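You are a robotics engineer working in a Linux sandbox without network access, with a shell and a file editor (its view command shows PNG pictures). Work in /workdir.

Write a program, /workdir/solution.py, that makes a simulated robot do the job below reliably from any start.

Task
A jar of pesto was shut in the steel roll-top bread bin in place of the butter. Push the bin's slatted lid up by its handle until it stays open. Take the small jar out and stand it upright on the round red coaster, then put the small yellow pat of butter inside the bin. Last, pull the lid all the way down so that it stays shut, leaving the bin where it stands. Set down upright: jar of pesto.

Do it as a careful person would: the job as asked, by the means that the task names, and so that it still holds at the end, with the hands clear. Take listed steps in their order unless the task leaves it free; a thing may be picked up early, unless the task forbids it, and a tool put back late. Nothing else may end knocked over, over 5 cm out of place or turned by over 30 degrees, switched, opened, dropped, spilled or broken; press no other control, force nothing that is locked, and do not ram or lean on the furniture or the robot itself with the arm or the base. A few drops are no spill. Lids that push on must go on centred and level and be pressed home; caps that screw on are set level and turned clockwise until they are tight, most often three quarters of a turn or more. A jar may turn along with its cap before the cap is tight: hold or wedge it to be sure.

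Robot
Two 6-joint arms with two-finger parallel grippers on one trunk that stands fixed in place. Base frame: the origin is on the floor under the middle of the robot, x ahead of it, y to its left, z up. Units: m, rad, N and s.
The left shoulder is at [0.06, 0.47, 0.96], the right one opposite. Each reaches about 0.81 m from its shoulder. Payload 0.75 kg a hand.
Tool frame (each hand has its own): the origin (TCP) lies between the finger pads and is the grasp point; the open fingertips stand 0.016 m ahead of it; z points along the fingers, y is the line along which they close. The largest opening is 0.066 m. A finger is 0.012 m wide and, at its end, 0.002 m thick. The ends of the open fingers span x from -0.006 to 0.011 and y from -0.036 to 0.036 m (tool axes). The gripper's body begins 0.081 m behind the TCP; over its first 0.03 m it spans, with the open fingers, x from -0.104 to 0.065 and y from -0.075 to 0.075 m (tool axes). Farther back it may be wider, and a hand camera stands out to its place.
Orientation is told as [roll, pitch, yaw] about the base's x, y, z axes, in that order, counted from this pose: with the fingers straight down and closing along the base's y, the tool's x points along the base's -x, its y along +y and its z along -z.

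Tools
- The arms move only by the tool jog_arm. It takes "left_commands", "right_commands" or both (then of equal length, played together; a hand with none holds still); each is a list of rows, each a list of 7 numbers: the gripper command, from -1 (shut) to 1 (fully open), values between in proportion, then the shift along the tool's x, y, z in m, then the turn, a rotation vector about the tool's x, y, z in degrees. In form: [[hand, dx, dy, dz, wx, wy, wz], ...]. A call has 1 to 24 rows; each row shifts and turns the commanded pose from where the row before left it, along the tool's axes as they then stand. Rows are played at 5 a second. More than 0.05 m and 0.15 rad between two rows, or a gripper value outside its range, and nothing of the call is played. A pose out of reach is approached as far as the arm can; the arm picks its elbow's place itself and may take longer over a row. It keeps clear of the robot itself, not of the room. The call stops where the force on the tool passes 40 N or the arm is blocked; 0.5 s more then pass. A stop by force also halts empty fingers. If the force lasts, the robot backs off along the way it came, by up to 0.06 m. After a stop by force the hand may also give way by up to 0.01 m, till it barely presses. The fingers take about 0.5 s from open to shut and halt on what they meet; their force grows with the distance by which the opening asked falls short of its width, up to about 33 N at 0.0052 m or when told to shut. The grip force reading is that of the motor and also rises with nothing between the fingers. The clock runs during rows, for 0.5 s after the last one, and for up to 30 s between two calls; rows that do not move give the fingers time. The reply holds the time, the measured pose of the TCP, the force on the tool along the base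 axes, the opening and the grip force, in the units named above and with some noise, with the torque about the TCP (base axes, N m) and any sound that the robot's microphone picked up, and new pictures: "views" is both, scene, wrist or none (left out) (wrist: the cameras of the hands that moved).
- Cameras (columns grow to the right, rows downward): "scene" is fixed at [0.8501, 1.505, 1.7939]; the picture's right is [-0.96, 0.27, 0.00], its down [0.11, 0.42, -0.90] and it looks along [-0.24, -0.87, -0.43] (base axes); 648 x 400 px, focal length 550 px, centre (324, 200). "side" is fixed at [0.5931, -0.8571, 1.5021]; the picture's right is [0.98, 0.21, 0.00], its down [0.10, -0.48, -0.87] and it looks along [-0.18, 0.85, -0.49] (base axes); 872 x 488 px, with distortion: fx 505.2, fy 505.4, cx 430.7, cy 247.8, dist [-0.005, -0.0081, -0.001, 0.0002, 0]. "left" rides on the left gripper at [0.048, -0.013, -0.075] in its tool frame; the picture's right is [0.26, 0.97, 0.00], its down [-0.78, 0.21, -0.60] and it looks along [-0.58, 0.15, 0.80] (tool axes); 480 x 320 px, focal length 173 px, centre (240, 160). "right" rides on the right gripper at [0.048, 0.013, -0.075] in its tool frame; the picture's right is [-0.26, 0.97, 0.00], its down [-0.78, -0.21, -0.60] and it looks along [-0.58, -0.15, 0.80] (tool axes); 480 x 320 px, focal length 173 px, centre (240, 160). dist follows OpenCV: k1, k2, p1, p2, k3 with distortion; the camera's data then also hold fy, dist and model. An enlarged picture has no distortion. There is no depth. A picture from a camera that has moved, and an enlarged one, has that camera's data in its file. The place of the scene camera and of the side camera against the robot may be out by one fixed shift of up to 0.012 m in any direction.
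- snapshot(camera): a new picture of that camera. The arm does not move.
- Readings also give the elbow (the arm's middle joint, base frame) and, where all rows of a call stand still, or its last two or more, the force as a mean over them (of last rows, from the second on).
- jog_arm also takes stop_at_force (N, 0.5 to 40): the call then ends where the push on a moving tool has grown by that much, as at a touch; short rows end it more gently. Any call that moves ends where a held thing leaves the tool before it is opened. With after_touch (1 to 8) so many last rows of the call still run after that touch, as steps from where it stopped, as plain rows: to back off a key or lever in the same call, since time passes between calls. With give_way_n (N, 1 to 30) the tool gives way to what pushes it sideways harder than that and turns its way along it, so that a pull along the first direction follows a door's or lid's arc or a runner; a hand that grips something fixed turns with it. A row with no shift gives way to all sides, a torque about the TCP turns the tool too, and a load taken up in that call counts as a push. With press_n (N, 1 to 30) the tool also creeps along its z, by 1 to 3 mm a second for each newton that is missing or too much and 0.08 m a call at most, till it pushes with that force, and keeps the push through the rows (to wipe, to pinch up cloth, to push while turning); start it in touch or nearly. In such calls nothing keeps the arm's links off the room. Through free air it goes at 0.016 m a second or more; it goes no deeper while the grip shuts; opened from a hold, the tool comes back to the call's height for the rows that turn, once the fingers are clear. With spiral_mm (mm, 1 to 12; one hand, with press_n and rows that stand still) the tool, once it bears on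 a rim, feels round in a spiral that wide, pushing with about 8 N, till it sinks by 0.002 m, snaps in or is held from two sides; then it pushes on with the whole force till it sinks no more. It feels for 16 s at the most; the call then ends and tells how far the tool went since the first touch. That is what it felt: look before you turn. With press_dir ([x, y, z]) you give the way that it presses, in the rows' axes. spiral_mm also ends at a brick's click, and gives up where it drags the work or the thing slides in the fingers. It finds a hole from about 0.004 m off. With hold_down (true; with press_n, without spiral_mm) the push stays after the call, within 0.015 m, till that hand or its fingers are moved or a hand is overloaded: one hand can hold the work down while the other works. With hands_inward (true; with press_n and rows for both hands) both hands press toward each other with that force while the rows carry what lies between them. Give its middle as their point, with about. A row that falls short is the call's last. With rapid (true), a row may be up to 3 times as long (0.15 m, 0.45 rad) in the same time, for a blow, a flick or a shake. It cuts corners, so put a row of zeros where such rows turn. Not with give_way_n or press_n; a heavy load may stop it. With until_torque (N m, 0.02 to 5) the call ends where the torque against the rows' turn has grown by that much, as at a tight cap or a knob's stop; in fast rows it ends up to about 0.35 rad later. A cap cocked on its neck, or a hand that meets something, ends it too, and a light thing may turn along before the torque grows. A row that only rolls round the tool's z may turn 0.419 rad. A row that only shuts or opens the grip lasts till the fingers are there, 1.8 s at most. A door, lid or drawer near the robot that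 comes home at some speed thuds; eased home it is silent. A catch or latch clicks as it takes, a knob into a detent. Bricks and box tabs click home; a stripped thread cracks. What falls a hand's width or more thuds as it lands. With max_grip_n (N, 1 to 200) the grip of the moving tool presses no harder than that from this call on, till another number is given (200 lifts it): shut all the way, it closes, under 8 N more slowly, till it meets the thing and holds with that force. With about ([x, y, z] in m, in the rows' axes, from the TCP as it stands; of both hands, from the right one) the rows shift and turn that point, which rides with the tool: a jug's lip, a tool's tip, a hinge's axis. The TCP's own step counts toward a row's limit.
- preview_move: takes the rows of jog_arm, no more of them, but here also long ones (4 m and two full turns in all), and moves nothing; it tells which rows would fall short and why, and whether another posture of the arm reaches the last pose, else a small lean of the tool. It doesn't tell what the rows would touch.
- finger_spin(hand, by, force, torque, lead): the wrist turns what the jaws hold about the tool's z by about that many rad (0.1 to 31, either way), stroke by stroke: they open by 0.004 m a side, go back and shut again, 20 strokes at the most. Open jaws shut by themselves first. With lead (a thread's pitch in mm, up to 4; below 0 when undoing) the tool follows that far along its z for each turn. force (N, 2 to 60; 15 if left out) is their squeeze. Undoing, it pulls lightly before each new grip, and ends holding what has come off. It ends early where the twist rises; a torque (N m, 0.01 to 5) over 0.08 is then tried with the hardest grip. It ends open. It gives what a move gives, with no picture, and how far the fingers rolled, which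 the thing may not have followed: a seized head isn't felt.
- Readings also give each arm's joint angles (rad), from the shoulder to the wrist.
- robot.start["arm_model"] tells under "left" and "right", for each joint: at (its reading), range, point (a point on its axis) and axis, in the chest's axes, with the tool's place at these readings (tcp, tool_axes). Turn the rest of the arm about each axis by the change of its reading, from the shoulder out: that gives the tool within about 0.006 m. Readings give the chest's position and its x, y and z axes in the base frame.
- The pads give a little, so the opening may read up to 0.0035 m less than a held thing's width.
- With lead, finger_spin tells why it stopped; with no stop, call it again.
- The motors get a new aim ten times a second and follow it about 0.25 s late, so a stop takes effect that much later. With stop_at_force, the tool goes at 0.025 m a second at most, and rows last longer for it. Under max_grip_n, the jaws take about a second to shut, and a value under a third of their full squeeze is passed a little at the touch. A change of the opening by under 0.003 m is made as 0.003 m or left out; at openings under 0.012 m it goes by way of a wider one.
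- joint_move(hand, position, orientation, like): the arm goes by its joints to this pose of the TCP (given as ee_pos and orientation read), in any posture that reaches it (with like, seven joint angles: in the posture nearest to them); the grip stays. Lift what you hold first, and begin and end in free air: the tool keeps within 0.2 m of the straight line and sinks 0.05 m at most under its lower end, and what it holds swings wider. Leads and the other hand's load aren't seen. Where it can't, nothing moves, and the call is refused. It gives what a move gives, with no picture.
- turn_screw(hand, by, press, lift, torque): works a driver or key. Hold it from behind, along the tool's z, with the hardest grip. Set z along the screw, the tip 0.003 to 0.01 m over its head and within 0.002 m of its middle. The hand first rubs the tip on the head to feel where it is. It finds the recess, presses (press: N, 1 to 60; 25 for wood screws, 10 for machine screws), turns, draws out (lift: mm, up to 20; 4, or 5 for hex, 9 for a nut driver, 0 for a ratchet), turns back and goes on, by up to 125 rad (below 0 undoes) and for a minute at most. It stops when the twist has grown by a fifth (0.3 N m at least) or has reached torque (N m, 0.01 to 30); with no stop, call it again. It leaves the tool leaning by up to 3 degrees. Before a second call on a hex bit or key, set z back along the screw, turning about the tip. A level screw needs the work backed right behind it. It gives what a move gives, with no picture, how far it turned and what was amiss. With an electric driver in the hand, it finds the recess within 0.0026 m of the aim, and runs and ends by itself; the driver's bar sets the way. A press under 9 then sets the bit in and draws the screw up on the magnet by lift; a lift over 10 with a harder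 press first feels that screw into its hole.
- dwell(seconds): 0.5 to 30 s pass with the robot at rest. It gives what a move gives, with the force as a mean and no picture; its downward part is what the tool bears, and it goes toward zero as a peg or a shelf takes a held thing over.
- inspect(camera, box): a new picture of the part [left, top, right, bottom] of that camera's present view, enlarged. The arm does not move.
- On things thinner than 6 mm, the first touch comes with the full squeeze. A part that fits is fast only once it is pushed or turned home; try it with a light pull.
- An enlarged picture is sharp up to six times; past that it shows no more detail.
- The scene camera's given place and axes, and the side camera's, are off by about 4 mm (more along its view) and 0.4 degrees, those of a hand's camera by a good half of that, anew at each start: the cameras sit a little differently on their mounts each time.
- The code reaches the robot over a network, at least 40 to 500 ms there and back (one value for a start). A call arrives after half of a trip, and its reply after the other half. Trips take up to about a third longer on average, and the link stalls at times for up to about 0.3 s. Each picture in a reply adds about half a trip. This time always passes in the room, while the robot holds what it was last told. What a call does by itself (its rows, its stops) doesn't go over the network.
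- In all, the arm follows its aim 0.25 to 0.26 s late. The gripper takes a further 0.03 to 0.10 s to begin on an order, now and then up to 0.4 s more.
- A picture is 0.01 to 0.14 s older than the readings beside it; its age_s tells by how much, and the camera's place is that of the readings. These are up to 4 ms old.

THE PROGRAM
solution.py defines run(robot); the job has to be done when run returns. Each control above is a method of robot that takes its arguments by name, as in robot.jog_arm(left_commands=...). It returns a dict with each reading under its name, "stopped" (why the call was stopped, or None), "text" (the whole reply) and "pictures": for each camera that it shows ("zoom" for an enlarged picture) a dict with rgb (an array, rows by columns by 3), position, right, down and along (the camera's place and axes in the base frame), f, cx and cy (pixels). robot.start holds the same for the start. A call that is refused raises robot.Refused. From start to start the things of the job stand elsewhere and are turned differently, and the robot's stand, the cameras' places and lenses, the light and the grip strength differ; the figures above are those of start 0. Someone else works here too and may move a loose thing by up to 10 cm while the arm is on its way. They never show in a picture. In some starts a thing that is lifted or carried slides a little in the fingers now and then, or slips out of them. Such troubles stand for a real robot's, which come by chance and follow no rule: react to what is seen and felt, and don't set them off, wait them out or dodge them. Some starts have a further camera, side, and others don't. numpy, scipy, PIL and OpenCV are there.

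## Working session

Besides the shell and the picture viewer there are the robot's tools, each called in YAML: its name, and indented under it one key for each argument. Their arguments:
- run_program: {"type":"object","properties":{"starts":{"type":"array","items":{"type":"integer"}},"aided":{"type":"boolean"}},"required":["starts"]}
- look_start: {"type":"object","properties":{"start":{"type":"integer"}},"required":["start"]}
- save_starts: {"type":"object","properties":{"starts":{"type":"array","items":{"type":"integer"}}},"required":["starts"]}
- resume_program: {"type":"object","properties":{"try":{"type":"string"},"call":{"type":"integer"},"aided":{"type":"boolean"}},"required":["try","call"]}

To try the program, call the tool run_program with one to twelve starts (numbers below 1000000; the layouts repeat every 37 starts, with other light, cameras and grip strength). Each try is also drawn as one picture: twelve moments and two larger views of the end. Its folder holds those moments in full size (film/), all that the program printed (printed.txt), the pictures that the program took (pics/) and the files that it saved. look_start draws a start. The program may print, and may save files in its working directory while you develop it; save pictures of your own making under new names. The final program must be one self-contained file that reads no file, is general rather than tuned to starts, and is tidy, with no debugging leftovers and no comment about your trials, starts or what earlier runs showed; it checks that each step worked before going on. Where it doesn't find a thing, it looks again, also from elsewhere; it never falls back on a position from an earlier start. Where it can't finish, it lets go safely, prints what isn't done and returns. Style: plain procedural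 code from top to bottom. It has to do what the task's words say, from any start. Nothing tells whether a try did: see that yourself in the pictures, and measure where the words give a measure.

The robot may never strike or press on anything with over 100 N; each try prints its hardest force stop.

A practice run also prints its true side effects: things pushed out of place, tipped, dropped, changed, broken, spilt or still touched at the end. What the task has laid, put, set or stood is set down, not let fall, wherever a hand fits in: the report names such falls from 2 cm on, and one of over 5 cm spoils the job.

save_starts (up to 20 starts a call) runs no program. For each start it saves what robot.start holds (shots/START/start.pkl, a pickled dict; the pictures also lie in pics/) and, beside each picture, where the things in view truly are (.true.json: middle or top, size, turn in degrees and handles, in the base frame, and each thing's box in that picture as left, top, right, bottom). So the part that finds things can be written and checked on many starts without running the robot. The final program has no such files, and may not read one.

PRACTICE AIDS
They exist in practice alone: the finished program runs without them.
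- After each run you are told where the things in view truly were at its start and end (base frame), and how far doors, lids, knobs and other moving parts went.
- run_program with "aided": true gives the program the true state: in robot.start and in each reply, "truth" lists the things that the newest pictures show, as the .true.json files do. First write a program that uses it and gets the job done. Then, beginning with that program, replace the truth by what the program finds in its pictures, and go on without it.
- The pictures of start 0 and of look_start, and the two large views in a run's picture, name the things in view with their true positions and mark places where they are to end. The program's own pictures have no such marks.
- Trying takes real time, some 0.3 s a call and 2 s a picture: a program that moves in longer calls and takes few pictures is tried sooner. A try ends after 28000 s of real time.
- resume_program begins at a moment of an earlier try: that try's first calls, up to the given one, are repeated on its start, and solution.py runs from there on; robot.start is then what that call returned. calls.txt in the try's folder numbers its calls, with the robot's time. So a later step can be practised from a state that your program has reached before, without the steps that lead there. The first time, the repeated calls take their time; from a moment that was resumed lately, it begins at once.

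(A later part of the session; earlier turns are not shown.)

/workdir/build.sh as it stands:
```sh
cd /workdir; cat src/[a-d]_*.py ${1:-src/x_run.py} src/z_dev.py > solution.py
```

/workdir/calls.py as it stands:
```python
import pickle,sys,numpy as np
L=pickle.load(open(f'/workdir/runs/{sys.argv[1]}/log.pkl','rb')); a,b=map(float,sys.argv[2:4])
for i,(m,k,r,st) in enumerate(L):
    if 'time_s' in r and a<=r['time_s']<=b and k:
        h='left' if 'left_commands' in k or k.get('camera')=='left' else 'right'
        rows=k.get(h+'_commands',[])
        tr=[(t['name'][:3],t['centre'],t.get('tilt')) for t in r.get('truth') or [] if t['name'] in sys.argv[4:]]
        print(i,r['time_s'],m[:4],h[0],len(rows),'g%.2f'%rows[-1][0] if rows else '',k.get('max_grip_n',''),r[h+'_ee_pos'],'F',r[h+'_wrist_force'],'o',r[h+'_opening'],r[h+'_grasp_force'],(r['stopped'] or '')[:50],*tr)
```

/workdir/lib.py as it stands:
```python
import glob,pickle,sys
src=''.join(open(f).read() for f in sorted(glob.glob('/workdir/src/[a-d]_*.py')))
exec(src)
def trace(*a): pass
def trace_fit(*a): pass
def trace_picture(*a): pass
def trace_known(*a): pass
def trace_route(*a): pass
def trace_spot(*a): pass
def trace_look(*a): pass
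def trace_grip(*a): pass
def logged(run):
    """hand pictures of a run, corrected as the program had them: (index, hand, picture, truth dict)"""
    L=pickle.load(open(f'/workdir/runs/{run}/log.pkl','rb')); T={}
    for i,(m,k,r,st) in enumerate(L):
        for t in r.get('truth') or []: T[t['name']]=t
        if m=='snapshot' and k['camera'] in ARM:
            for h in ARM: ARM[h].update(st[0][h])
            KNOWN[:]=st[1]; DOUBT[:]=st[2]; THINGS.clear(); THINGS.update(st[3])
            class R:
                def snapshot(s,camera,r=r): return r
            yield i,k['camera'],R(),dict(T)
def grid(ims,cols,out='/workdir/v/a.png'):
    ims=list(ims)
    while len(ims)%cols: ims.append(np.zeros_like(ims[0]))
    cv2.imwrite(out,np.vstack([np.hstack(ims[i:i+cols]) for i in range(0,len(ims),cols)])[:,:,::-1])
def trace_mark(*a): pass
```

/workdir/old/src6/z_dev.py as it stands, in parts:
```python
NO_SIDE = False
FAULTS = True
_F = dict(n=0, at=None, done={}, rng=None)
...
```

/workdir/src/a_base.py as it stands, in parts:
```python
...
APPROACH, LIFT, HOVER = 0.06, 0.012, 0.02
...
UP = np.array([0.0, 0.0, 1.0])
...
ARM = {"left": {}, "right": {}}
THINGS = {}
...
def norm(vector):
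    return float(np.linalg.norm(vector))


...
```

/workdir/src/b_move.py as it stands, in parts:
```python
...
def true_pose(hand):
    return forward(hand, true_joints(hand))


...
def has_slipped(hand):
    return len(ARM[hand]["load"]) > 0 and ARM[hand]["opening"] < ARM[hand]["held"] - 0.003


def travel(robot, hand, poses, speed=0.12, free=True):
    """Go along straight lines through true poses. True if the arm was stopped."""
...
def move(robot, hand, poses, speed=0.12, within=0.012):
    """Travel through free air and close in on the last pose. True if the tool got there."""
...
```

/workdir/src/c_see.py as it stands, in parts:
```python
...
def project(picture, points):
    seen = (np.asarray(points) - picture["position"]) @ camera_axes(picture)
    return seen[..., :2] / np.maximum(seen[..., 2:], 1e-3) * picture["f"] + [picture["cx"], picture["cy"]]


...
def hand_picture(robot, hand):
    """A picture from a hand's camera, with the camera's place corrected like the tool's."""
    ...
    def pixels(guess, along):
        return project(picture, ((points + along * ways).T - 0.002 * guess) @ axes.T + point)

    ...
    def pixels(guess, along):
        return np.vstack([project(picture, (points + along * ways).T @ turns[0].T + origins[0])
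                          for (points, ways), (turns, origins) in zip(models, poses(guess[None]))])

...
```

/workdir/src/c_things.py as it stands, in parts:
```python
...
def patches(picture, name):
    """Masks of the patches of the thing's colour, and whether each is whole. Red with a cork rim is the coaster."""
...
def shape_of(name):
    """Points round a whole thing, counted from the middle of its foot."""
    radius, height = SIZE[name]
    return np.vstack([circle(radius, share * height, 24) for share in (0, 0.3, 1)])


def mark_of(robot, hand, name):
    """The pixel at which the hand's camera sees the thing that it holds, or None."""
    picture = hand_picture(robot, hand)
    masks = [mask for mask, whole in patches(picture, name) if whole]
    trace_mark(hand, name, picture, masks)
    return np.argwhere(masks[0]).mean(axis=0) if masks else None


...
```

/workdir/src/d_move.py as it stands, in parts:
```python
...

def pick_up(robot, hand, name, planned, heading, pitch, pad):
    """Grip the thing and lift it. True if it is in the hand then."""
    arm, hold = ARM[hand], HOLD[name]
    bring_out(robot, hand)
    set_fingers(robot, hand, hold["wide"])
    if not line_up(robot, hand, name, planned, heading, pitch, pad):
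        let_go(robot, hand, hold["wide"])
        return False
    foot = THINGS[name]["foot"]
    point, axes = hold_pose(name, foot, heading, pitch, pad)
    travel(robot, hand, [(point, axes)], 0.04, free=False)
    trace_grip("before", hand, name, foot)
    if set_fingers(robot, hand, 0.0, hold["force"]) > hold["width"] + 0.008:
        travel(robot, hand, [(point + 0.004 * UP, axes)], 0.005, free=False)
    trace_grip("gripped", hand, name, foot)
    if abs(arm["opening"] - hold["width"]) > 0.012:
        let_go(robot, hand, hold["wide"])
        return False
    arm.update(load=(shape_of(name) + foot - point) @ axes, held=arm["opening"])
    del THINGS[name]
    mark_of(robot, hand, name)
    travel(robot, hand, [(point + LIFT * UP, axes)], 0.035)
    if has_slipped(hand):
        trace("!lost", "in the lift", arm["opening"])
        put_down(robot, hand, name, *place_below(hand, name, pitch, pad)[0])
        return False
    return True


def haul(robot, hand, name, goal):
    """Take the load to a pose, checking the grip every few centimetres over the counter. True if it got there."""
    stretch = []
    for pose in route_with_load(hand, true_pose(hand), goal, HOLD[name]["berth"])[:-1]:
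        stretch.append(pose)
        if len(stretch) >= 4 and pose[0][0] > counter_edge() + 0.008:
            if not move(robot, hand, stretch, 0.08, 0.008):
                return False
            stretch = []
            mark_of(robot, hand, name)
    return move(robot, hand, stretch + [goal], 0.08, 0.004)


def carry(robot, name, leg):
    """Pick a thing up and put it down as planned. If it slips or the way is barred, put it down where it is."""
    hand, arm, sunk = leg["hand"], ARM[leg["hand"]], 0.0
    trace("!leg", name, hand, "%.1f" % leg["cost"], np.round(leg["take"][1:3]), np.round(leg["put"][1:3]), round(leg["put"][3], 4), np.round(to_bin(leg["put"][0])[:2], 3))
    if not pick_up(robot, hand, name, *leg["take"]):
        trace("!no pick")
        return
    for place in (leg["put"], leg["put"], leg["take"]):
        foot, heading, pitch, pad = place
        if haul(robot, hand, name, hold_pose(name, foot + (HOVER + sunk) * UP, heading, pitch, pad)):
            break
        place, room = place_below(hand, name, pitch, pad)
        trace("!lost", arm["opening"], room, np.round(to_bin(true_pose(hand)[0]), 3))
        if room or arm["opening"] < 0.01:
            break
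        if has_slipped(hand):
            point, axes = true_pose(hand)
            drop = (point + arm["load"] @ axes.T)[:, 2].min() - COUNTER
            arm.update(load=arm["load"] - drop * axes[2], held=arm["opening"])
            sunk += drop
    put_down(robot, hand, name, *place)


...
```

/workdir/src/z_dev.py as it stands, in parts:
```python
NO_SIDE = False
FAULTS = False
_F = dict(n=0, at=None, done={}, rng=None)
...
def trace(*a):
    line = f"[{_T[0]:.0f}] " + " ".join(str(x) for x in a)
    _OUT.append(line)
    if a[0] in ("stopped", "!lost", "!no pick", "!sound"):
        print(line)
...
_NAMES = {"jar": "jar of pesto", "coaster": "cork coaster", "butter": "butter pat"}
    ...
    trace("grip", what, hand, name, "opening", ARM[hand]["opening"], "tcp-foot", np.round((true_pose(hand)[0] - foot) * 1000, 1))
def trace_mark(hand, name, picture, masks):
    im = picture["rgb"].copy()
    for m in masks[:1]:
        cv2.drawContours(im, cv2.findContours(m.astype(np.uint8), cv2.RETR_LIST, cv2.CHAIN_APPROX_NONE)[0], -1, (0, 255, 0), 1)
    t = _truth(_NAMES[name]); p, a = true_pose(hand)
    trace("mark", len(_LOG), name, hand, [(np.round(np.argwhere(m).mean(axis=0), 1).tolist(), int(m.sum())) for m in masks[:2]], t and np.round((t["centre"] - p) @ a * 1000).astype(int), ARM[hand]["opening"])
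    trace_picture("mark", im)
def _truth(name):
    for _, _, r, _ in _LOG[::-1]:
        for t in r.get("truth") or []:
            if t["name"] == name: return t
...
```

run_program:
  starts: [2,45,103,117]
  aided: true

```text
start 2: the program ran to its end; ended at 289 s after 132 calls; force stops 0; side effects: none; picture: runs/027_start2/film.png
truly, at the start (base frame, m): bread bin lid middle [0.523, 0.15, 0.992], turned to -0.0 degrees (shut 0.0, open 105.0); jar of pesto middle [0.56, 0.08, 0.951], turned -90.0 degrees; cork coaster middle [0.637, -0.154, 0.912], turned -110.0 degrees; butter pat middle [0.543, -0.2, 0.917], turned -26.0 degrees; pasta roller gap dial middle [0.602, -0.711, 0.985], turned to 0.0 degrees (shut 0.0, open 120.0)
truly, at the end (base frame, m): bread bin lid middle [0.524, 0.149, 0.992], turned to -0.0 degrees (shut 0.0, open 105.0); jar of pesto middle [0.634, -0.153, 0.95], turned -118.0 degrees; cork coaster middle [0.637, -0.154, 0.912], turned -110.0 degrees; butter pat middle [0.543, 0.049, 0.923], turned -75.0 degrees; pasta roller gap dial middle [0.602, -0.711, 0.985], turned to 0.0 degrees (shut 0.0, open 120.0)
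truly, parts that move: bread bin lid turns from 0 (shut) to 105 (open) degrees: -0 at the start, -0 to 102.7 on the way, -0 at the end; pasta roller gap dial turns from 0 (shut) to 120 (open) degrees: 0 at the start, 0 to 0 on the way, 0 at the end; nut cracker lever turns from 0 (shut) to 80 (open) degrees: -0 at the start, -0 to -0 on the way, -0 at the end; spring scale pan slides from -2 (shut) to 22 (open) mm: -0 at the start, -0 to -0 on the way, -0 at the end; baking top drawer slides from 0 (shut) to 377 (open) mm: 0 at the start, 0 to 0 on the way, 0 at the end; nut cracker ram slides from 0 (shut) to 35 (open) mm: -0 at the start, -0 to -0 on the way, -0 at the end; baking second drawer slides from 0 (shut) to 377 (open) mm: 0 at the start, 0 to 0 on the way, 0 at the end; salad spinner crank turns from 0 (shut) to 360 (open) degrees: -0 at the start, -0 to -0 on the way, -0 at the end
Done: the jar stands on the coaster, the butter is in the bin and the lid is shut.

start 45: the program ran to its end; ended at 346 s after 145 calls; force stops 0; side effects: none; picture: runs/027_start45/film.png
truly, at the start (base frame, m): bread bin lid middle [0.503, 0.158, 0.992], turned to -0.0 degrees (shut 0.0, open 105.0); jar of pesto middle [0.528, 0.083, 0.951], turned -100.0 degrees; cork coaster middle [0.62, -0.123, 0.912], turned -6.0 degrees; butter pat middle [0.512, -0.346, 0.917], turned 46.0 degrees
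truly, at the end (base frame, m): bread bin lid middle [0.503, 0.157, 0.992], turned to -0.0 degrees (shut 0.0, open 105.0); jar of pesto middle [0.622, -0.127, 0.95], turned -73.0 degrees; cork coaster middle [0.62, -0.123, 0.912], turned -6.0 degrees; butter pat middle [0.496, 0.057, 0.923], turned 10.0 degrees; pasta roller gap dial middle [0.602, -0.761, 0.985], turned to 0.0 degrees (shut 0.0, open 120.0)
truly, parts that move: bread bin lid turns from 0 (shut) to 105 (open) degrees: -0 at the start, -0 to 102.9 on the way, -0 at the end; spring scale needle turns from 0 (shut) to 320 (open) degrees: -0 at the start, -0 to -0 on the way, -0 at the end; pasta roller gap dial turns from 0 (shut) to 120 (open) degrees: 0 at the start, 0 to 0 on the way, 0 at the end; baking top drawer slides from 0 (shut) to 377 (open) mm: 0 at the start, 0 to 0 on the way, 0 at the end; baking second drawer slides from 0 (shut) to 377 (open) mm: 0 at the start, 0 to 0 on the way, 0 at the end; nut cracker ram slides from 0 (shut) to 35 (open) mm: -0 at the start, -0 to -0 on the way, -0 at the end; nut cracker lever turns from 0 (shut) to 80 (open) degrees: -0 at the start, -0 to -0 on the way, -0 at the end; spring scale pan slides from -2 (shut) to 22 (open) mm: -0 at the start, -0 to -0 on the way, -0 at the end
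[107] !no pick
Done: the jar stands on the coaster, the butter is in the bin and the lid is shut.

start 103: the program ran to its end; ended at 333 s after 150 calls; force stops 0; side effects: none; picture: runs/027_start103/film.png
truly, at the start (base frame, m): bread bin lid middle [0.473, 0.25, 0.992], turned to -0.0 degrees (shut 0.0, open 105.0); jar of pesto middle [0.51, 0.18, 0.951], turned -90.0 degrees; cork coaster middle [0.485, -0.051, 0.912], turned 24.0 degrees; butter pat middle [0.467, -0.142, 0.917], turned 74.0 degrees; pasta roller gap dial middle [0.552, -0.611, 0.985], turned to 0.0 degrees (shut 0.0, open 120.0); pasta roller back roller middle [0.568, -0.72, 0.998], turned to 0.0 degrees (shut 0.0, open 360.0); pasta roller crank middle [0.551, -0.751, 0.998], turned to 0.0 degrees (shut 0.0, open 360.0); bread bin middle [0.556, 0.25, 0.973], turned -90.0 degrees
truly, at the end (base frame, m): bread bin lid middle [0.472, 0.247, 0.992], turned to -0.0 degrees (shut 0.0, open 105.0); jar of pesto middle [0.485, -0.053, 0.95], turned -106.0 degrees; cork coaster middle [0.486, -0.052, 0.912], turned 24.0 degrees; butter pat middle [0.497, 0.202, 0.923], turned 77.0 degrees; pasta roller gap dial middle [0.552, -0.611, 0.985], turned to 0.0 degrees (shut 0.0, open 120.0); pasta roller back roller middle [0.568, -0.72, 0.998], turned to 0.0 degrees (shut 0.0, open 360.0); pasta roller crank middle [0.551, -0.751, 0.998], turned to 0.0 degrees (shut 0.0, open 360.0); bread bin middle [0.555, 0.248, 0.973], turned -89.0 degrees
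truly, parts that move: bread bin lid turns from 0 (shut) to 105 (open) degrees: -0 at the start, -0 to 103.2 on the way, -0 at the end; pasta roller gap dial turns from 0 (shut) to 120 (open) degrees: 0 at the start, 0 to 0 on the way, 0 at the end; pasta roller back roller turns from 0 (shut) to 360 (open) degrees: 0 at the start, 0 to 0 on the way, 0 at the end; pasta roller crank turns from 0 (shut) to 360 (open) degrees: 0 at the start, 0 to 0 on the way, 0 at the end; spring scale needle turns from 0 (shut) to 320 (open) degrees: -0 at the start, -0 to -0 on the way, -0 at the end; baking top drawer slides from 0 (shut) to 377 (open) mm: 0 at the start, 0 to 0 on the way, 0 at the end; spring scale pan slides from -2 (shut) to 22 (open) mm: -0 at the start, -0 to -0 on the way, -0 at the end; nut cracker ram slides from 0 (shut) to 35 (open) mm: -0 at the start, -0 to -0 on the way, -0 at the end
[224] stopped left stopped in row 3 (left hand): the held thing left the tool; the commanded pose is now the measured one
[225] !lost in the lift 0.0
[228] !no pick
Done: the jar stands on the coaster, the butter is in the bin and the lid is shut.

start 117: the program ran to its end; ended at 261 s after 121 calls; force stops 0; side effects: none; picture: runs/027_start117/film.png
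truly, at the start (base frame, m): bread bin lid middle [0.45, 0.038, 0.992], turned to -0.0 degrees (shut 0.0, open 105.0); jar of pesto middle [0.484, -0.034, 0.951], turned -92.0 degrees; cork coaster middle [0.506, -0.341, 0.912], turned -63.0 degrees; butter pat middle [0.452, -0.445, 0.917], turned 47.0 degrees
truly, at the end (base frame, m): bread bin lid middle [0.449, 0.037, 0.992], turned to -0.0 degrees (shut 0.0, open 105.0); jar of pesto middle [0.499, -0.337, 0.95], turned -118.0 degrees; cork coaster middle [0.506, -0.341, 0.912], turned -63.0 degrees; butter pat middle [0.466, -0.025, 0.923], turned 16.0 degrees
truly, parts that move: bread bin lid turns from 0 (shut) to 105 (open) degrees: -0 at the start, -0 to 100.9 on the way, -0 at the end; baking top drawer slides from 0 (shut) to 377 (open) mm: 0 at the start, 0 to 0 on the way, 0 at the end; spring scale pan slides from -2 (shut) to 22 (open) mm: -0 at the start, -0 to -0 on the way, -0 at the end; nut cracker lever turns from 0 (shut) to 80 (open) degrees: -0 at the start, -0 to -0 on the way, -0 at the end; nut cracker ram slides from 0 (shut) to 35 (open) mm: -0 at the start, -0 to -0 on the way, -0 at the end; salad spinner crank turns from 0 (shut) to 360 (open) degrees: -0 at the start, -0 to -0 on the way, -0 at the end; salad spinner lid turns from 0 (shut) to 100 (open) degrees: -0 at the start, -0 to -0 on the way, -0 at the end; butter churn lid turns from 0 (shut) to 115 (open) degrees: -0 at the start, -0 to -0 on the way, -0 at the end
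Done: the jar stands on the coaster, the butter is in the bin and the lid is shut.
```

```bash
cd /workdir && for s in 2 45 103 117; do grep "mark\|gripped" runs/027_start$s/trace.txt | sed 's/.*grip gripped/\n--/; s/^\[[0-9]*\] mark [0-9]* [a-z]* [a-z]* //; s/ 0\.0[0-9]*$//; s/opening.*//' | tr '\n' ' ' | sed 's/--/\n/g; s/[][()]//g; s/  */ /g' ; done; echo; python3 - <<'E'
import cv2,glob,numpy as np
ims=[]
for s in (2,45,103,117):
    f=sorted(glob.glob(f'/workdir/runs/027_start{s}/dbg_*_mark.jpg'))
    ims+=[cv2.imread(f[int(k)]) for k in np.linspace(0,len(f)-1,4)]
cv2.imwrite('/workdir/v/a.png',cv2.resize(np.vstack([np.hstack(ims[i:i+4]) for i in range(0,16,4)]),None,fx=.8,fy=.8,interpolation=cv2.INTER_AREA))
E
grep -v "^\[.*\] move.* 0 \|known\|fingers\|sight\|^ \|clear\|mark" runs/027_start103/trace.txt | sed 's/\[[-0-9. ]*\] gap/gap/' | cut -c1-160 | grep "^\[2[0-6][0-9]\]"; python3 calls.py 027_start103 218 228 "butter pat"
```

```text
 
 left jar 187.7, 234.7, 2858, 165.3, 241.5, 317 2 -4 11 185.4, 235.4, 3297 2 -4 11 
 right jar 202.2, 252.1, 2752 6 -4 8 201.7, 252.1, 2932 6 -3 7 200.8, 249.3, 3458 5 -1 8 200.2, 250.0, 3648, 206.4, 151.5, 55 4 -1 8 200.9, 249.0, 3572, 209.9, 150.0, 52 5 -1 8 200.9, 248.4, 3419, 63.7, 188.2, 627 5 -1 7 200.0, 248.6, 3352, 214.8, 144.2, 84 5 -1 8 
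 right butter 127.0, 236.5, 2334 10 -3 11 125.9, 233.2, 2406, 183.8, 229.6, 160 8 -4 12 125.8, 233.2, 2401, 210.0, 11.6, 550 8 -4 12 124.3, 234.6, 2629, 201.7, 20.6, 618 8 -3 14 123.2, 232.7, 2604, 190.2, 14.0, 411 8 -3 15 123.2, 232.7, 2576, 142.9, 274.2, 226 8 -2 15  
 left jar 200.6, 228.7, 3326 5 -5 7 203.0, 227.2, 3036, 180.2, 235.3, 370 5 -4 6 202.7, 226.7, 3046, 179.1, 230.9, 420 5 -5 6 
 right jar 199.1, 247.2, 2813 7 -8 6 198.4, 246.2, 3090 6 -8 7 197.8, 245.7, 3116 7 -8 6 197.8, 245.8, 3085 7 -8 6 198.6, 244.2, 2860 7 -8 5 198.1, 244.8, 2746 8 -8 4 197.6, 247.1, 2876 9 -9 2 
 right butter 125.7, 230.0, 2160, 223.6, 19.5, 900 14 -7 9 125.9, 230.2, 2068, 212.3, 15.0, 695 13 -8 10 125.5, 230.0, 2088, 209.9, 24.2, 1149 12 -8 11 125.5, 229.4, 2025, 203.5, 47.6, 348 11 -8 11 126.2, 230.6, 2106, 214.4, 32.8, 146 11 -7 13 127.2, 231.7, 2195, 211.0, 20.7, 980 10 -8 13 126.7, 231.0, 2140, 195.9, 54.0, 452 9 -7 14 126.3, 231.2, 2234, 179.2, 65.2, 234 10 -7 15 126.2, 230.8, 2160, 188.2, 15.4, 287 10 -8 13  
 left jar 193.6, 230.8, 3016 3 0 12 193.3, 229.4, 3150 3 0 12 195.7, 228.3, 2789, 173.4, 231.2, 374 3 1 12 184.0, 232.2, 2636, 162.0, 235.7, 327 7 1 14 184.2, 231.8, 2666, 107.0, 15.2, 483 8 2 14 184.1, 231.1, 2674, 161.1, 232.5, 292 7 1 14 
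 right butter 119.9, 228.6, 2272, 156.9, 261.4, 1242 16 -9 5 124.5, 231.0, 2845 12 -9 7 119.5, 233.6, 2907, 186.7, 42.2, 489 12 -4 12 118.3, 232.9, 2895 13 -5 13 117.5, 232.1, 2790 13 -6 12 
 left butter 118.7, 246.3, 3501 7 6 16 
 left butter 121.7, 247.8, 3508 7 7 13 128.5, 240.7, 2466 5 5 14 127.3, 243.5, 2307, 21.7, 258.8, 2270 4 2 15  
 right jar 204.5, 247.7, 2669, 181.4, 246.3, 324 8 2 4 202.2, 245.8, 3249 8 2 4 201.8, 245.1, 3230, 230.4, 125.8, 117 9 3 4 201.0, 245.4, 3325, 194.2, 84.4, 210 9 3 3 201.4, 244.0, 3352, 191.1, 95.0, 204 10 2 3 201.3, 244.8, 3375, 188.9, 103.2, 174 10 3 2 201.5, 244.6, 3279, 185.7, 102.6, 265 10 2 3 201.4, 244.8, 3272, 185.4, 102.5, 297 10 2 2 
 right butter 131.9, 233.2, 2114, 218.0, 58.5, 264 12 -3 8 132.8, 233.8, 2034, 198.8, 72.6, 556 10 -3 8 132.1, 233.0, 1968, 206.7, 60.4, 599 9 -2 9 131.6, 232.6, 1960, 215.2, 50.6, 559 7 -1 10 131.5, 232.1, 1922, 215.3, 46.7, 692 7 -1 10 131.7, 233.0, 1985, 213.5, 45.2, 376 6 2 11 132.1, 233.2, 2073, 215.9, 28.0, 386 9 3 12 131.5, 232.0, 2003, 215.1, 16.7, 404 8 2 12 48.4, 219.1, 2095, 131.8, 231.8, 1937 8 2 13 
[208] route left gap 29 (ends 70 43) elbow 1.59 wrist 0.65 roll 0.60
[214] look 96 left butter 0.91 d0.17 [-0.098 -0.107] [ 1 -4] |
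[215] look 98 left butter 0.90 d0.15 [-0.098 -0.106] [ 1 -3] |
[218] grip before left butter opening 0.0557 tcp-foot [-2.   4.2 22.7]
[222] grip gripped left butter opening 0.0296 tcp-foot [-1.7  2.1 23.8]
[224] stopped left stopped in row 3 (left hand): the held thing left the tool; the commanded pose is now the measured one
[225] !lost in the lift 0.0
[225] grip down left butter opening 0.0 tcp-foot [-2.3  4.4 35.5]
[228] !no pick
[232] look 108 left butter 0.92 d0.25 [-0.1   -0.105] [ 1 -2] | coaster 0.38 d0.40 [-0.073 -0.302] [ 2 -3] |
[232] plan butter left 0.2
[232] !leg butter left 0.2 [-63.  48.] [-12.  53.] 0.008 [-0.054 -0.046]
[236] look 111 left butter 0.90 d0.16 [-0.1   -0.107] [ 1 -4] |
[238] look 113 left jar 0.37 d0.36 [-0.065 -0.335] [ 11 -35] | butter 0.74 d0.15 [-0.1   -0.107] [ 1 -4] |
[240] grip before left butter opening 0.056 tcp-foot [-2.3  3.9 20. ]
[244] grip gripped left butter opening 0.0293 tcp-foot [-1.4  1.6 21.1]
[245] route left [-0.01  0.01 -0.03 -0.01  0.02  0.01  0.05  0.01  0.01  0.01 -0.1  -0.01
[256] grip down left butter opening 0.0293 tcp-foot [-4.2 -0.8 21.8]
[263] look 130 left jar 0.50 d0.42 [-0.074 -0.303] [ 2 -3] | butter 0.92 d0.26 [-0.059 -0.047] [ 2 -1] | coaster 0.60 d0.44 [-0.067 -0.321] [  8 -22] |
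[263] route left gap 25 (ends 25 70) elbow 1.58 wrist 0.71 roll 0.09
[269] route right gap 92 (ends 260 92) elbow 1.58 wrist 0.86 roll 0.06
99 221.5 jog_ l 7 g-1.00 4 [0.4532, 0.1398, 0.9401] F [-5.3, 3.5, 2.6] o 0.0296 2.8  ('but', [0.458, 0.143, 0.923], 0)
101 224.0 jog_ l 3 g-1.00  [0.4533, 0.1404, 0.9528] F [-4.7, 2.8, -2.2] o 0.0113 0.1 stopped in row 3 (left hand): the held thing left  ('but', [0.458, 0.144, 0.923], 0)
102 224.8 join r 0   [0.3084, -0.4719, 1.1582] F [-0.6, 1.5, -1.9] o 0.0661 0.1  ('but', [0.458, 0.144, 0.923], 0)
103 226.2 jog_ l 3 g0.27 200 [0.4517, 0.1392, 0.9531] F [-1.6, 0.3, 0.3] o 0.0423 0.2  ('but', [0.458, 0.144, 0.923], 0)
```

View /workdir/v/a.png

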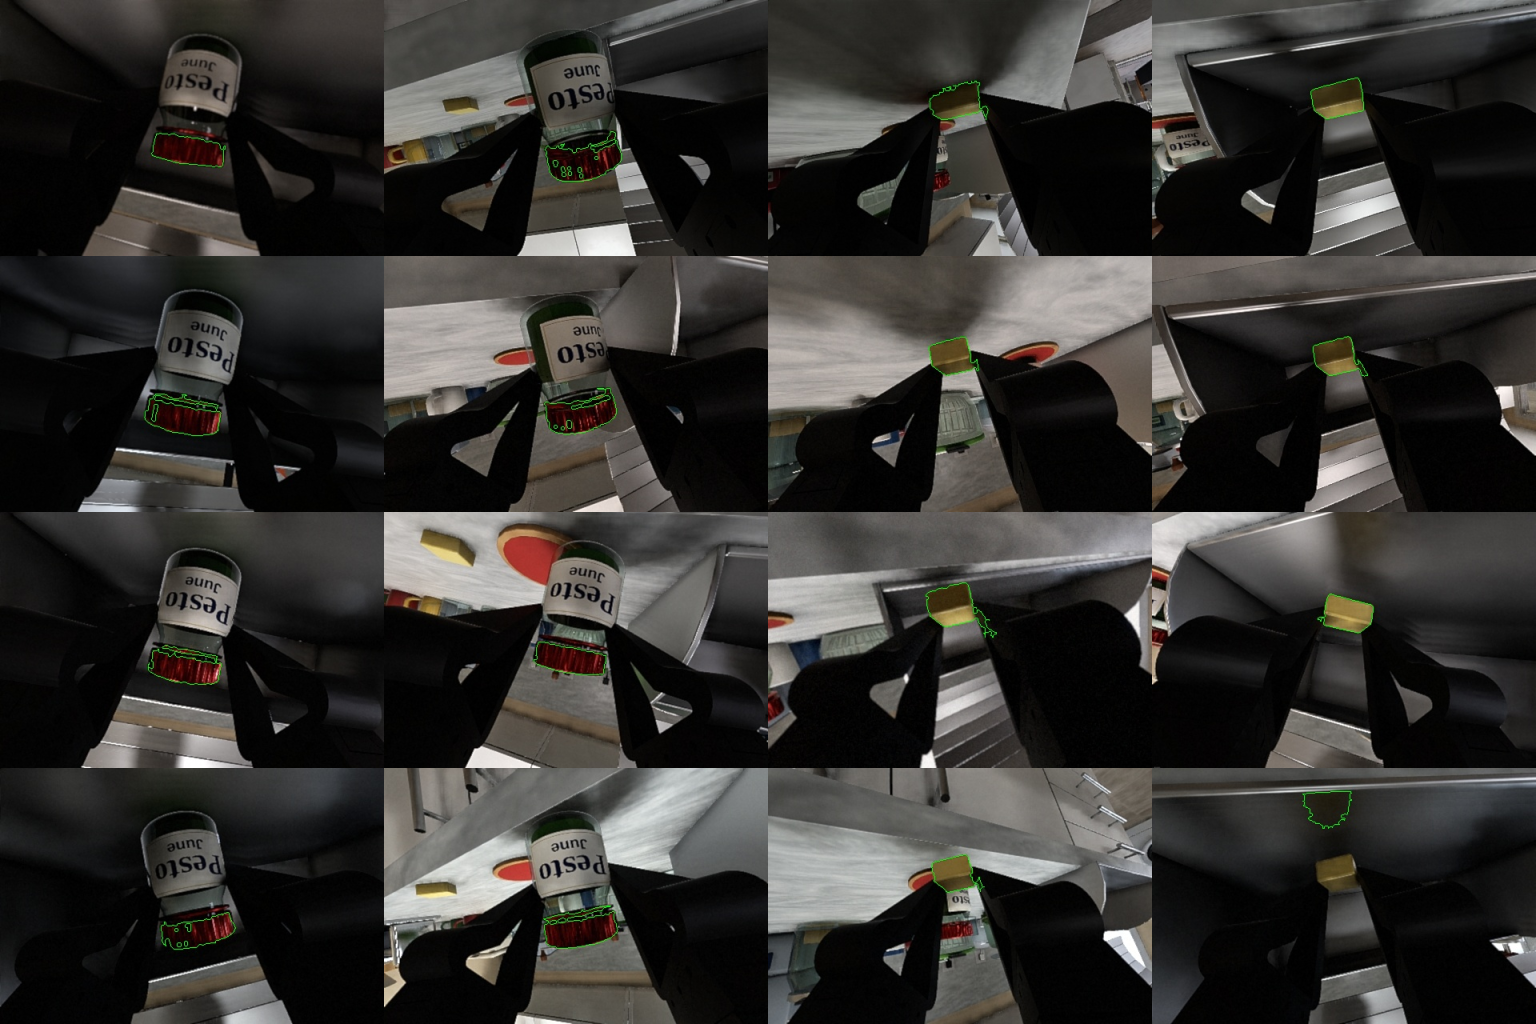

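```bash
cd /workdir && python3 - <<'E'
def sub(p,*pairs):
    s=open(p).read()
    for a,b in pairs:
        assert s.count(a)==1,(p,a,s.count(a))
        s=s.replace(a,b)
    open(p,'w').write(s)
sub('src/c_things.py',('''def mark_of(robot, hand, name):
    """The pixel at which the hand's camera sees the thing that it holds, or None."""
    picture = hand_picture(robot, hand)
    masks = [mask for mask, whole in patches(picture, name) if whole]
    trace_mark(hand, name, picture, masks)
    return np.argwhere(masks[0]).mean(axis=0) if masks else None
''','''def held_row(robot, hand, name):
    """The row at which the hand's camera sees the held thing's top. It falls by about two for each mm of sliding."""
    picture, (point, axes) = hand_picture(robot, hand), true_pose(hand)
    expected = project(picture, point + axes @ ARM[hand]["top"])[::-1]
    found = [np.argwhere(mask) for mask, whole in patches(picture, name) if whole and mask.sum() > 700]
    nearest = min(found, key=lambda pixels: norm(pixels.mean(axis=0) - expected), default=None)
    trace_mark(hand, name, picture, nearest, expected)
    return np.nan if nearest is None else np.percentile(nearest[:, 0], 80)
'''))
E
cat > c35.py <<'E'
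from lib import *
import lib
def tm(hand,name,picture,n,e):
    global O
    O='-' if n is None else '%.0f/%.0f/%.0f'%tuple(np.percentile(n[:,0],[50,80,95]))+('(%.0f)'%norm(n.mean(0)-e) if norm(n.mean(0)-e)>25 else '')
lib.trace_mark=tm
for run in sys.argv[1:]:
    last=None
    for i,h,R,T in logged(run):
        a=ARM[h]
        if not len(a['load']): last=None; continue
        name='jar' if a['held']>.036 else 'butter'; a['top']=a['load'][-24:].mean(0)
        if last is None: print('\n',name[0],h[0],end=' ')
        last=1; held_row(R,h,name); print(O,end=' ')
E
python3 c35.py 027_start2 027_start45 027_start103 027_start117
```

```text
 j l 188/198/204 186/197/204 
 j r 202/214/223 202/214/222 200/213/222 200/213/222 201/214/222 201/214/222 200/213/222 
 b r 128/138/144 126/137/144 126/137/144 125/136/143 123/135/142 123/135/142 
 j l 201/212/220 203/213/220 203/213/220 
 j r 200/210/218 199/210/218 198/210/218 198/209/218 199/210/218 198/210/218 198/210/217 
 b r 126/138/144 126/138/144 126/137/143 126/137/144 126/138/144 128/139/146 127/139/145 127/139/145 127/138/145 
 j l 194/205/211 194/205/211 196/206/212 184/193/199 184/194/200 184/194/200 
 b r 120/132/138 124/138/157 120/133/142 119/132/141 118/131/138 
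 b l 119/135/143 
 b l 122/137/145 129/140/146 127/138/145 
 j r 204/214/221 202/214/222 202/213/221 201/213/221 202/214/221 202/213/221 202/213/221 202/213/221 
 b r 132/144/150 133/145/151 132/144/150 132/143/149 132/143/149 132/143/149 132/144/150 132/143/149 132/144/150 
```

```bash
cd /workdir && python3 - <<'E'
def sub(p,*pairs):
    s=open(p).read()
    for a,b in pairs:
        assert s.count(a)==1,(p,a,s.count(a))
        s=s.replace(a,b)
    open(p,'w').write(s)
sub('src/c_things.py',('''    expected = project(picture, point + axes @ ARM[hand]["top"])[::-1]
''','''    top_ring = np.split(ARM[hand]["load"], 3)[-1]
    expected = project(picture, point + axes @ top_ring.mean(axis=0))[::-1]
'''),('''"""The row at which the hand's camera sees the held thing's top. It falls by about two for each mm of sliding."""''',
'''"""The picture row at which the hand's camera sees the held thing's top; less by two for each mm that it sinks."""'''),
('''"""Points round a whole thing, counted from the middle of its foot."""''','''"""Three rings of points round a whole thing, counted from the middle of its foot."""'''))
sub('src/d_move.py',('''    del THINGS[name]
    mark_of(robot, hand, name)
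    travel(robot, hand, [(point + LIFT * UP, axes)], 0.035)
    if has_slipped(hand):
''','''    note_grip(robot, hand, name, (shape_of(name) + foot - point) @ axes)
    del THINGS[name]
    travel(robot, hand, [(point + LIFT * UP, axes)], 0.035)
    if has_slid(robot, hand, name):
'''),
('''    arm.update(load=(shape_of(name) + foot - point) @ axes, held=arm["opening"])
''',''),
('''            if not move(robot, hand, stretch, 0.08, 0.008):
                return False
            stretch = []
            mark_of(robot, hand, name)
''','''            if not move(robot, hand, stretch, 0.08, 0.008) or has_slid(robot, hand, name):
                return False
            stretch = []
'''),
('''        if has_slipped(hand):
            point, axes = true_pose(hand)
''','''        if has_slid(robot, hand, name):
            point, axes = true_pose(hand)
'''),
('''            arm.update(load=arm["load"] - drop * axes[2], held=arm["opening"])
''','''            note_grip(robot, hand, name, arm["load"] - drop * axes[2])
'''),
('''def pick_up(''','''def note_grip(robot, hand, name, load):
    """Keep how the thing sits in the hand: its points in tool axes, the opening and where the camera sees it."""
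    ARM[hand].update(load=load, held=ARM[hand]["opening"])
    ARM[hand]["row"] = held_row(robot, hand, name)


def has_slid(robot, hand, name):
    return has_slipped(hand) or held_row(robot, hand, name) < ARM[hand]["row"] - 13


def pick_up('''))
s=open('src/z_dev.py').read()
a=s.index('def trace_mark'); b=s.index('def _truth(name)')
s=s[:a]+'''def trace_mark(hand, name, picture, n, e):
    t = _truth(_NAMES[name]); p, a = true_pose(hand)
    trace("mark", len(_LOG), name, hand, None if n is None else np.percentile(n[:, 0], 80), t and np.round((t["centre"] - p) @ a * 1000).astype(int), ARM[hand]["opening"])
'''+s[b:]
s=s.replace("FAULTS = False","FAULTS = True")
open('src/z_dev.py','w').write(s)
E
sh build.sh; sed -n '/if FAULTS and/,/_F\["n"\] += 1/p' src/z_dev.py
```

```text
            if FAULTS and n == "jog_arm":
                h = "left" if "left_commands" in k else "right"
                if _F["rng"] is None: _F["rng"] = np.random.default_rng(int(s.start["pictures"]["scene"]["rgb"].sum()))
                what = "jar" if ARM[h].get("held", 0) > 0.036 else "butter"
                if not len(ARM[h]["load"]): _F["n"], _F["at"] = 0, None
                else:
                    if _F["at"] is None: _F["at"] = _F["rng"].integers(0, 12) if _F["done"].get(what, 0) < 2 else 99
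                    rows = k[h + "_commands"]
                    p, a = true_pose(h)
                    ends = counter_edge() + 0.03 - np.array([p[0], ARM[h]["aim"][0][0]])
                    if _F["n"] >= _F["at"] and True and ends.max() < 0:
                        _F["at"] = 99; _F["done"][what] = _F["done"].get(what, 0) + 1
                        i = len(rows) - 2 if _F["n"] == 0 else 0
                        rows[i][0] = rows[min(i + 1, len(rows) - 1)][0] = 2 * (ARM[h]["held"] + 0.008) / WIDEST - 1
                        rows += [[-1.0] + [0.0] * 6] * (3 if what == "jar" else 6)
                        trace("!lost", "FAULT", what, _F["n"], np.round(to_bin(p), 3))
                    _F["n"] += 1
```

```bash
cd /workdir && sed -i 's/integers(0, 12)/integers(0, 7)/' src/z_dev.py && sh build.sh
```

```text
(no output)
```

run_program:
  starts: [3,5,7,19,36,45]
  aided: true

```text
start 3: the program ran to its end; ended at 486 s after 213 calls; force stops 0; side effects: none; picture: runs/028_start3/film.png
truly, at the start (base frame, m): bread bin lid middle [0.523, 0.2, 0.992], turned to -0.0 degrees (shut 0.0, open 105.0); jar of pesto middle [0.56, 0.13, 0.951], turned -90.0 degrees; cork coaster middle [0.529, -0.125, 0.912], turned 36.0 degrees; butter pat middle [0.679, -0.253, 0.917], turned -17.0 degrees; pasta roller gap dial middle [0.602, -0.661, 0.985], turned to 0.0 degrees (shut 0.0, open 120.0)
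truly, at the end (base frame, m): bread bin lid middle [0.525, 0.198, 0.992], turned to -0.0 degrees (shut 0.0, open 105.0); jar of pesto middle [0.53, -0.128, 0.95], turned -113.0 degrees; cork coaster middle [0.529, -0.125, 0.912], turned 36.0 degrees; butter pat middle [0.552, 0.147, 0.923], turned 57.0 degrees; pasta roller gap dial middle [0.602, -0.661, 0.985], turned to 0.0 degrees (shut 0.0, open 120.0)
truly, parts that move: bread bin lid turns from 0 (shut) to 105 (open) degrees: -0 at the start, -0 to 103.8 on the way, -0 at the end; pasta roller gap dial turns from 0 (shut) to 120 (open) degrees: 0 at the start, 0 to 0 on the way, 0 at the end; baking top drawer slides from 0 (shut) to 377 (open) mm: 0 at the start, 0 to 0 on the way, 0 at the end; spring scale pan slides from -2 (shut) to 22 (open) mm: -0 at the start, -0 to -0 on the way, -0 at the end; nut cracker ram slides from 0 (shut) to 35 (open) mm: -0 at the start, -0 to -0 on the way, -0 at the end; baking second drawer slides from 0 (shut) to 377 (open) mm: 0 at the start, 0 to 0 on the way, 0 at the end; nut cracker lever turns from 0 (shut) to 80 (open) degrees: -0 at the start, -0 to -0 on the way, -0 at the end; salad spinner crank turns from 0 (shut) to 360 (open) degrees: -0 at the start, -0 to -0 on the way, -0 at the end
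[120] !lost FAULT jar 5 [-0.09  -0.08   0.058]
[166] !lost 0.0453 False [-0.109 -0.118  0.063]
[177] !lost FAULT jar 5 [-0.105 -0.302  0.085]
[179] !lost 0.0 [ True] [-0.087 -0.326  0.091]
[244] !lost FAULT butter 1 [ 0.062 -0.452  0.027]
[253] !lost 0.0 [False] [ 0.066 -0.394  0.044]
[296] !lost FAULT butter 5 [ 0.02  -0.263  0.065]
[300] !lost 0.0 [False] [-0.029 -0.246  0.07 ]
Done: the jar stands on the coaster, the butter is in the bin and the lid is shut.

start 5: the program ran to its end; ended at 344 s after 155 calls; force stops 0; side effects: none; picture: runs/028_start5/film.png
truly, at the start (base frame, m): bread bin lid middle [0.523, 0.15, 0.992], turned to -0.0 degrees (shut 0.0, open 105.0); jar of pesto middle [0.56, 0.08, 0.951], turned -90.0 degrees; cork coaster middle [0.527, -0.154, 0.912], turned -33.0 degrees; butter pat middle [0.631, -0.35, 0.917], turned -77.0 degrees; pasta roller gap dial middle [0.602, -0.711, 0.985], turned to 0.0 degrees (shut 0.0, open 120.0)
truly, at the end (base frame, m): bread bin lid middle [0.523, 0.149, 0.992], turned to -0.0 degrees (shut 0.0, open 105.0); jar of pesto middle [0.529, -0.165, 0.95], turned -57.0 degrees; cork coaster middle [0.527, -0.154, 0.912], turned -33.0 degrees; butter pat middle [0.524, 0.034, 0.923], turned -73.0 degrees; pasta roller gap dial middle [0.602, -0.711, 0.985], turned to 0.0 degrees (shut 0.0, open 120.0)
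truly, parts that move: bread bin lid turns from 0 (shut) to 105 (open) degrees: -0 at the start, -0 to 102.3 on the way, -0 at the end; pasta roller gap dial turns from 0 (shut) to 120 (open) degrees: 0 at the start, 0 to 0 on the way, 0 at the end; nut cracker lever turns from 0 (shut) to 80 (open) degrees: -0 at the start, -0 to -0 on the way, -0 at the end; baking top drawer slides from 0 (shut) to 377 (open) mm: 0 at the start, 0 to 0 on the way, 0 at the end; spring scale pan slides from -2 (shut) to 22 (open) mm: -0 at the start, -0 to -0 on the way, -0 at the end; nut cracker ram slides from 0 (shut) to 35 (open) mm: -0 at the start, -0 to -0 on the way, -0 at the end; baking second drawer slides from 0 (shut) to 377 (open) mm: 0 at the start, 0 to 0 on the way, 0 at the end; salad spinner crank turns from 0 (shut) to 360 (open) degrees: -0 at the start, -0 to -0 on the way, -0 at the end
[101] !no pick
[125] !lost FAULT jar 2 [-0.008 -0.012  0.059]
[128] !lost 0.041 [ True] [-0.034 -0.032  0.065]
[161] !lost FAULT jar 3 [-0.079 -0.071  0.059]
[163] !lost 0.0445 [ True] [-0.088 -0.081  0.07 ]
[271] !lost FAULT butter 8 [-0.096 -0.114  0.048]
[274] !lost 0.0 [ True] [-0.078 -0.1    0.047]
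Done: the jar stands on the coaster, the butter is in the bin and the lid is shut.

start 7: the program ran to its end; ended at 499 s after 209 calls; force stops 0; side effects: none; picture: runs/028_start7/film.png
truly, at the start (base frame, m): bread bin lid middle [0.473, 0.05, 0.992], turned to -0.0 degrees (shut 0.0, open 105.0); jar of pesto middle [0.51, -0.02, 0.951], turned -90.0 degrees; cork coaster middle [0.643, -0.258, 0.912], turned 107.0 degrees; butter pat middle [0.533, -0.419, 0.917], turned 177.0 degrees
truly, at the end (base frame, m): bread bin lid middle [0.473, 0.049, 0.992], turned to -0.0 degrees (shut 0.0, open 105.0); jar of pesto middle [0.644, -0.257, 0.95], turned -75.0 degrees; cork coaster middle [0.643, -0.258, 0.912], turned 106.0 degrees; butter pat middle [0.509, -0.01, 0.923], turned -126.0 degrees
truly, parts that move: bread bin lid turns from 0 (shut) to 105 (open) degrees: -0 at the start, -0 to 100.9 on the way, -0 at the end; nut cracker lever turns from 0 (shut) to 80 (open) degrees: -0 at the start, -0 to -0 on the way, -0 at the end; baking top drawer slides from 0 (shut) to 377 (open) mm: 0 at the start, 0 to 0 on the way, 0 at the end; spring scale pan slides from -2 (shut) to 22 (open) mm: -0 at the start, -0 to -0 on the way, -0 at the end; nut cracker ram slides from 0 (shut) to 35 (open) mm: -0 at the start, -0 to -0 on the way, -0 at the end; baking second drawer slides from 0 (shut) to 377 (open) mm: 0 at the start, 0 to 0 on the way, 0 at the end; salad spinner crank turns from 0 (shut) to 360 (open) degrees: -0 at the start, -0 to -0 on the way, -0 at the end; salad spinner lid turns from 0 (shut) to 100 (open) degrees: -0 at the start, -0 to -0 on the way, -0 at the end
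[116] !lost 0.0455 [ True] [-0.073 -0.094  0.065]
[116] !lost FAULT jar 2 [-0.073 -0.094  0.065]
[144] !no pick
[182] !lost FAULT jar 1 [-0.04  -0.151  0.055]
[187] !lost 0.0439 [ True] [-0.056 -0.128  0.064]
[356] !lost FAULT butter 9 [-0.097 -0.101  0.049]
[360] !lost 0.0 [ True] [-0.07  -0.066  0.05 ]
[408] !lost FAULT butter 6 [-0.055 -0.053  0.04 ]
Done: the jar stands on the coaster, the butter is in the bin and the lid is shut.

start 19: the program ran to its end; ended at 617 s after 275 calls; force stops 0; side effects: none; picture: runs/028_start19/film.png
truly, at the start (base frame, m): bread bin lid middle [0.473, 0.2, 0.992], turned to -0.0 degrees (shut 0.0, open 105.0); cork coaster middle [0.572, -0.154, 0.912], turned 99.0 degrees; butter pat middle [0.607, -0.283, 0.917], turned -85.0 degrees; pasta roller gap dial middle [0.552, -0.661, 0.985], turned to 0.0 degrees (shut 0.0, open 120.0); pasta roller back roller middle [0.568, -0.77, 0.998], turned to 0.0 degrees (shut 0.0, open 360.0); bread bin middle [0.556, 0.2, 0.973], turned -90.0 degrees; pasta roller crank middle [0.551, -0.801, 0.998], turned to 0.0 degrees (shut 0.0, open 360.0)
truly, at the end (base frame, m): bread bin lid middle [0.474, 0.2, 0.992], turned to -0.0 degrees (shut 0.0, open 105.0); jar of pesto middle [0.601, -0.165, 0.95], turned -166.0 degrees; cork coaster middle [0.597, -0.166, 0.912], turned 102.0 degrees; butter pat middle [0.499, 0.148, 0.923], turned -27.0 degrees; pasta roller gap dial middle [0.552, -0.661, 0.985], turned to 0.0 degrees (shut 0.0, open 120.0); pasta roller back roller middle [0.568, -0.77, 0.998], turned to 0.0 degrees (shut 0.0, open 360.0); pasta roller crank middle [0.551, -0.801, 0.998], turned to 0.0 degrees (shut 0.0, open 360.0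); bread bin middle [0.557, 0.2, 0.973], turned -90.0 degrees
truly, parts that move: bread bin lid turns from 0 (shut) to 105 (open) degrees: -0 at the start, -0 to 103.1 on the way, -0 at the end; pasta roller gap dial turns from 0 (shut) to 120 (open) degrees: 0 at the start, 0 to 0 on the way, 0 at the end; pasta roller back roller turns from 0 (shut) to 360 (open) degrees: 0 at the start, 0 to 0 on the way, 0 at the end; pasta roller crank turns from 0 (shut) to 360 (open) degrees: 0 at the start, 0 to 0 on the way, 0 at the end; baking top drawer slides from 0 (shut) to 377 (open) mm: 0 at the start, 0 to 0 on the way, 0 at the end; spring scale pan slides from -2 (shut) to 22 (open) mm: -0 at the start, -0 to -0 on the way, -0 at the end; nut cracker ram slides from 0 (shut) to 35 (open) mm: -0 at the start, -0 to -0 on the way, -0 at the end; baking second drawer slides from 0 (shut) to 377 (open) mm: 0 at the start, 0 to 0 on the way, 0 at the end
[122] !lost FAULT jar 4 [-0.088 -0.081  0.063]
[175] !lost FAULT jar 4 [-0.095 -0.258  0.052]
[177] !lost 0.0451 [ True] [-0.07  -0.293  0.056]
[215] !lost 0.0406 [ True] [-0.025 -0.326  0.069]
[247] !lost 0.0461 [ True] [-0.015 -0.334  0.068]
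[279] !lost 0.0486 [ True] [-0.006 -0.346  0.066]
[345] !no pick
[372] !lost FAULT butter 0 [ 0.104 -0.458  0.023]
[375] !lost in the lift 0.0294
[382] !no pick
[411] !lost FAULT butter 2 [ 0.059 -0.45   0.045]
[414] !lost 0.0 [ True] [ 0.008 -0.437  0.045]
Done: the jar stands on the coaster, the butter is in the bin and the lid is shut.

start 36: the program ran to its end; ended at 319 s after 159 calls; force stops 0; side effects: none; picture: runs/028_start36/film.png
truly, at the start (base frame, m): bread bin lid middle [0.523, 0.1, 0.992], turned to -0.0 degrees (shut 0.0, open 105.0); jar of pesto middle [0.56, 0.03, 0.951], turned -90.0 degrees; cork coaster middle [0.561, -0.231, 0.912], turned 142.0 degrees; butter pat middle [0.665, -0.222, 0.917], turned -172.0 degrees
truly, at the end (base frame, m): bread bin lid middle [0.525, 0.097, 0.992], turned to 0.1 degrees (shut 0.0, open 105.0); jar of pesto middle [0.558, -0.234, 0.95], turned -48.0 degrees; cork coaster middle [0.564, -0.231, 0.912], turned 142.0 degrees; butter pat middle [0.524, -0.001, 0.923], turned -162.0 degrees
truly, parts that move: bread bin lid turns from 0 (shut) to 105 (open) degrees: -0 at the start, -0 to 102.4 on the way, 0.1 at the end; nut cracker lever turns from 0 (shut) to 80 (open) degrees: -0 at the start, -0 to -0 on the way, -0 at the end; spring scale pan slides from -2 (shut) to 22 (open) mm: -0 at the start, -0 to -0 on the way, -0 at the end; baking top drawer slides from 0 (shut) to 377 (open) mm: 0 at the start, 0 to 0 on the way, 0 at the end; nut cracker ram slides from 0 (shut) to 35 (open) mm: -0 at the start, -0 to -0 on the way, -0 at the end; baking second drawer slides from 0 (shut) to 377 (open) mm: 0 at the start, 0 to 0 on the way, 0 at the end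; salad spinner lid turns from 0 (shut) to 100 (open) degrees: -0 at the start, -0 to -0 on the way, -0 at the end; salad spinner basket turns from 0 (shut) to 360 (open) degrees: 0 at the start, 0 to 0 on the way, 0 at the end
[108] !lost FAULT butter 5 [-0.009 -0.462  0.044]
[111] !lost 0.0 [ True] [-0.027 -0.494  0.045]
[157] !lost FAULT jar 5 [-0.1   -0.246  0.055]
[159] !lost 0.0429 [ True] [-0.077 -0.282  0.063]
[191] !lost FAULT jar 3 [-0.057 -0.317  0.069]
[193] !lost 0.0444 [ True] [-0.051 -0.329  0.072]
[244] !lost FAULT butter 9 [-0.096 -0.098  0.049]
[247] !lost 0.0 [ True] [-0.072 -0.061  0.048]
Done: the jar stands on the coaster, the butter is in the bin and the lid is shut.

start 45: the program ran to its end; ended at 256 s after 105 calls; force stops 0; side effects: pesto jar01 broken; pesto jar01 was dropped, not set down; picture: runs/028_start45/film.png
truly, at the start (base frame, m): bread bin lid middle [0.503, 0.158, 0.992], turned to -0.0 degrees (shut 0.0, open 105.0); jar of pesto middle [0.528, 0.083, 0.951], turned -100.0 degrees; cork coaster middle [0.62, -0.123, 0.912], turned -6.0 degrees; butter pat middle [0.512, -0.346, 0.917], turned 46.0 degrees
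truly, at the end (base frame, m): bread bin lid middle [0.553, 0.148, 1.137], turned to 101.5 degrees (shut 0.0, open 105.0); jar of pesto middle [9.783, -356.051, -59.987], turned -92.0 degrees; cork coaster middle [0.62, -0.123, 0.912], turned -6.0 degrees; butter pat middle [0.512, -0.346, 0.917], turned 46.0 degrees; bread bin top [0.584, 0.143, 0.916], turned -99.0 degrees; pasta roller gap dial middle [0.602, -0.761, 0.985], turned to 0.0 degrees (shut 0.0, open 120.0)
truly, parts that move: bread bin lid turns from 0 (shut) to 105 (open) degrees: -0 at the start, -0 to 101.6 on the way, 101.5 at the end; spring scale needle turns from 0 (shut) to 320 (open) degrees: -0 at the start, -0 to -0 on the way, -0 at the end; pasta roller gap dial turns from 0 (shut) to 120 (open) degrees: 0 at the start, 0 to 0 on the way, 0 at the end; baking top drawer slides from 0 (shut) to 377 (open) mm: 0 at the start, 0 to 0 on the way, 0 at the end; baking second drawer slides from 0 (shut) to 377 (open) mm: 0 at the start, 0 to 0 on the way, 0 at the end; nut cracker ram slides from 0 (shut) to 35 (open) mm: -0 at the start, -0 to -0 on the way, -0 at the end; nut cracker lever turns from 0 (shut) to 80 (open) degrees: -0 at the start, -0 to -0 on the way, -0 at the end; spring scale pan slides from -2 (shut) to 22 (open) mm: -0 at the start, -0 to -0 on the way, -0 at the end
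[108] !no pick
[137] !lost FAULT jar 3 [-0.046 -0.059  0.059]
[140] !lost 0.0443 [ True] [-0.073 -0.071  0.063]
[197] !lost FAULT jar 5 [-0.081 -0.232  0.058]
[200] !sound heard: crash
[200] !lost 0.0 [ True] [-0.036 -0.232  0.075]
The jar isn't on the coaster, the butter isn't in the bin and the lid is open.
```

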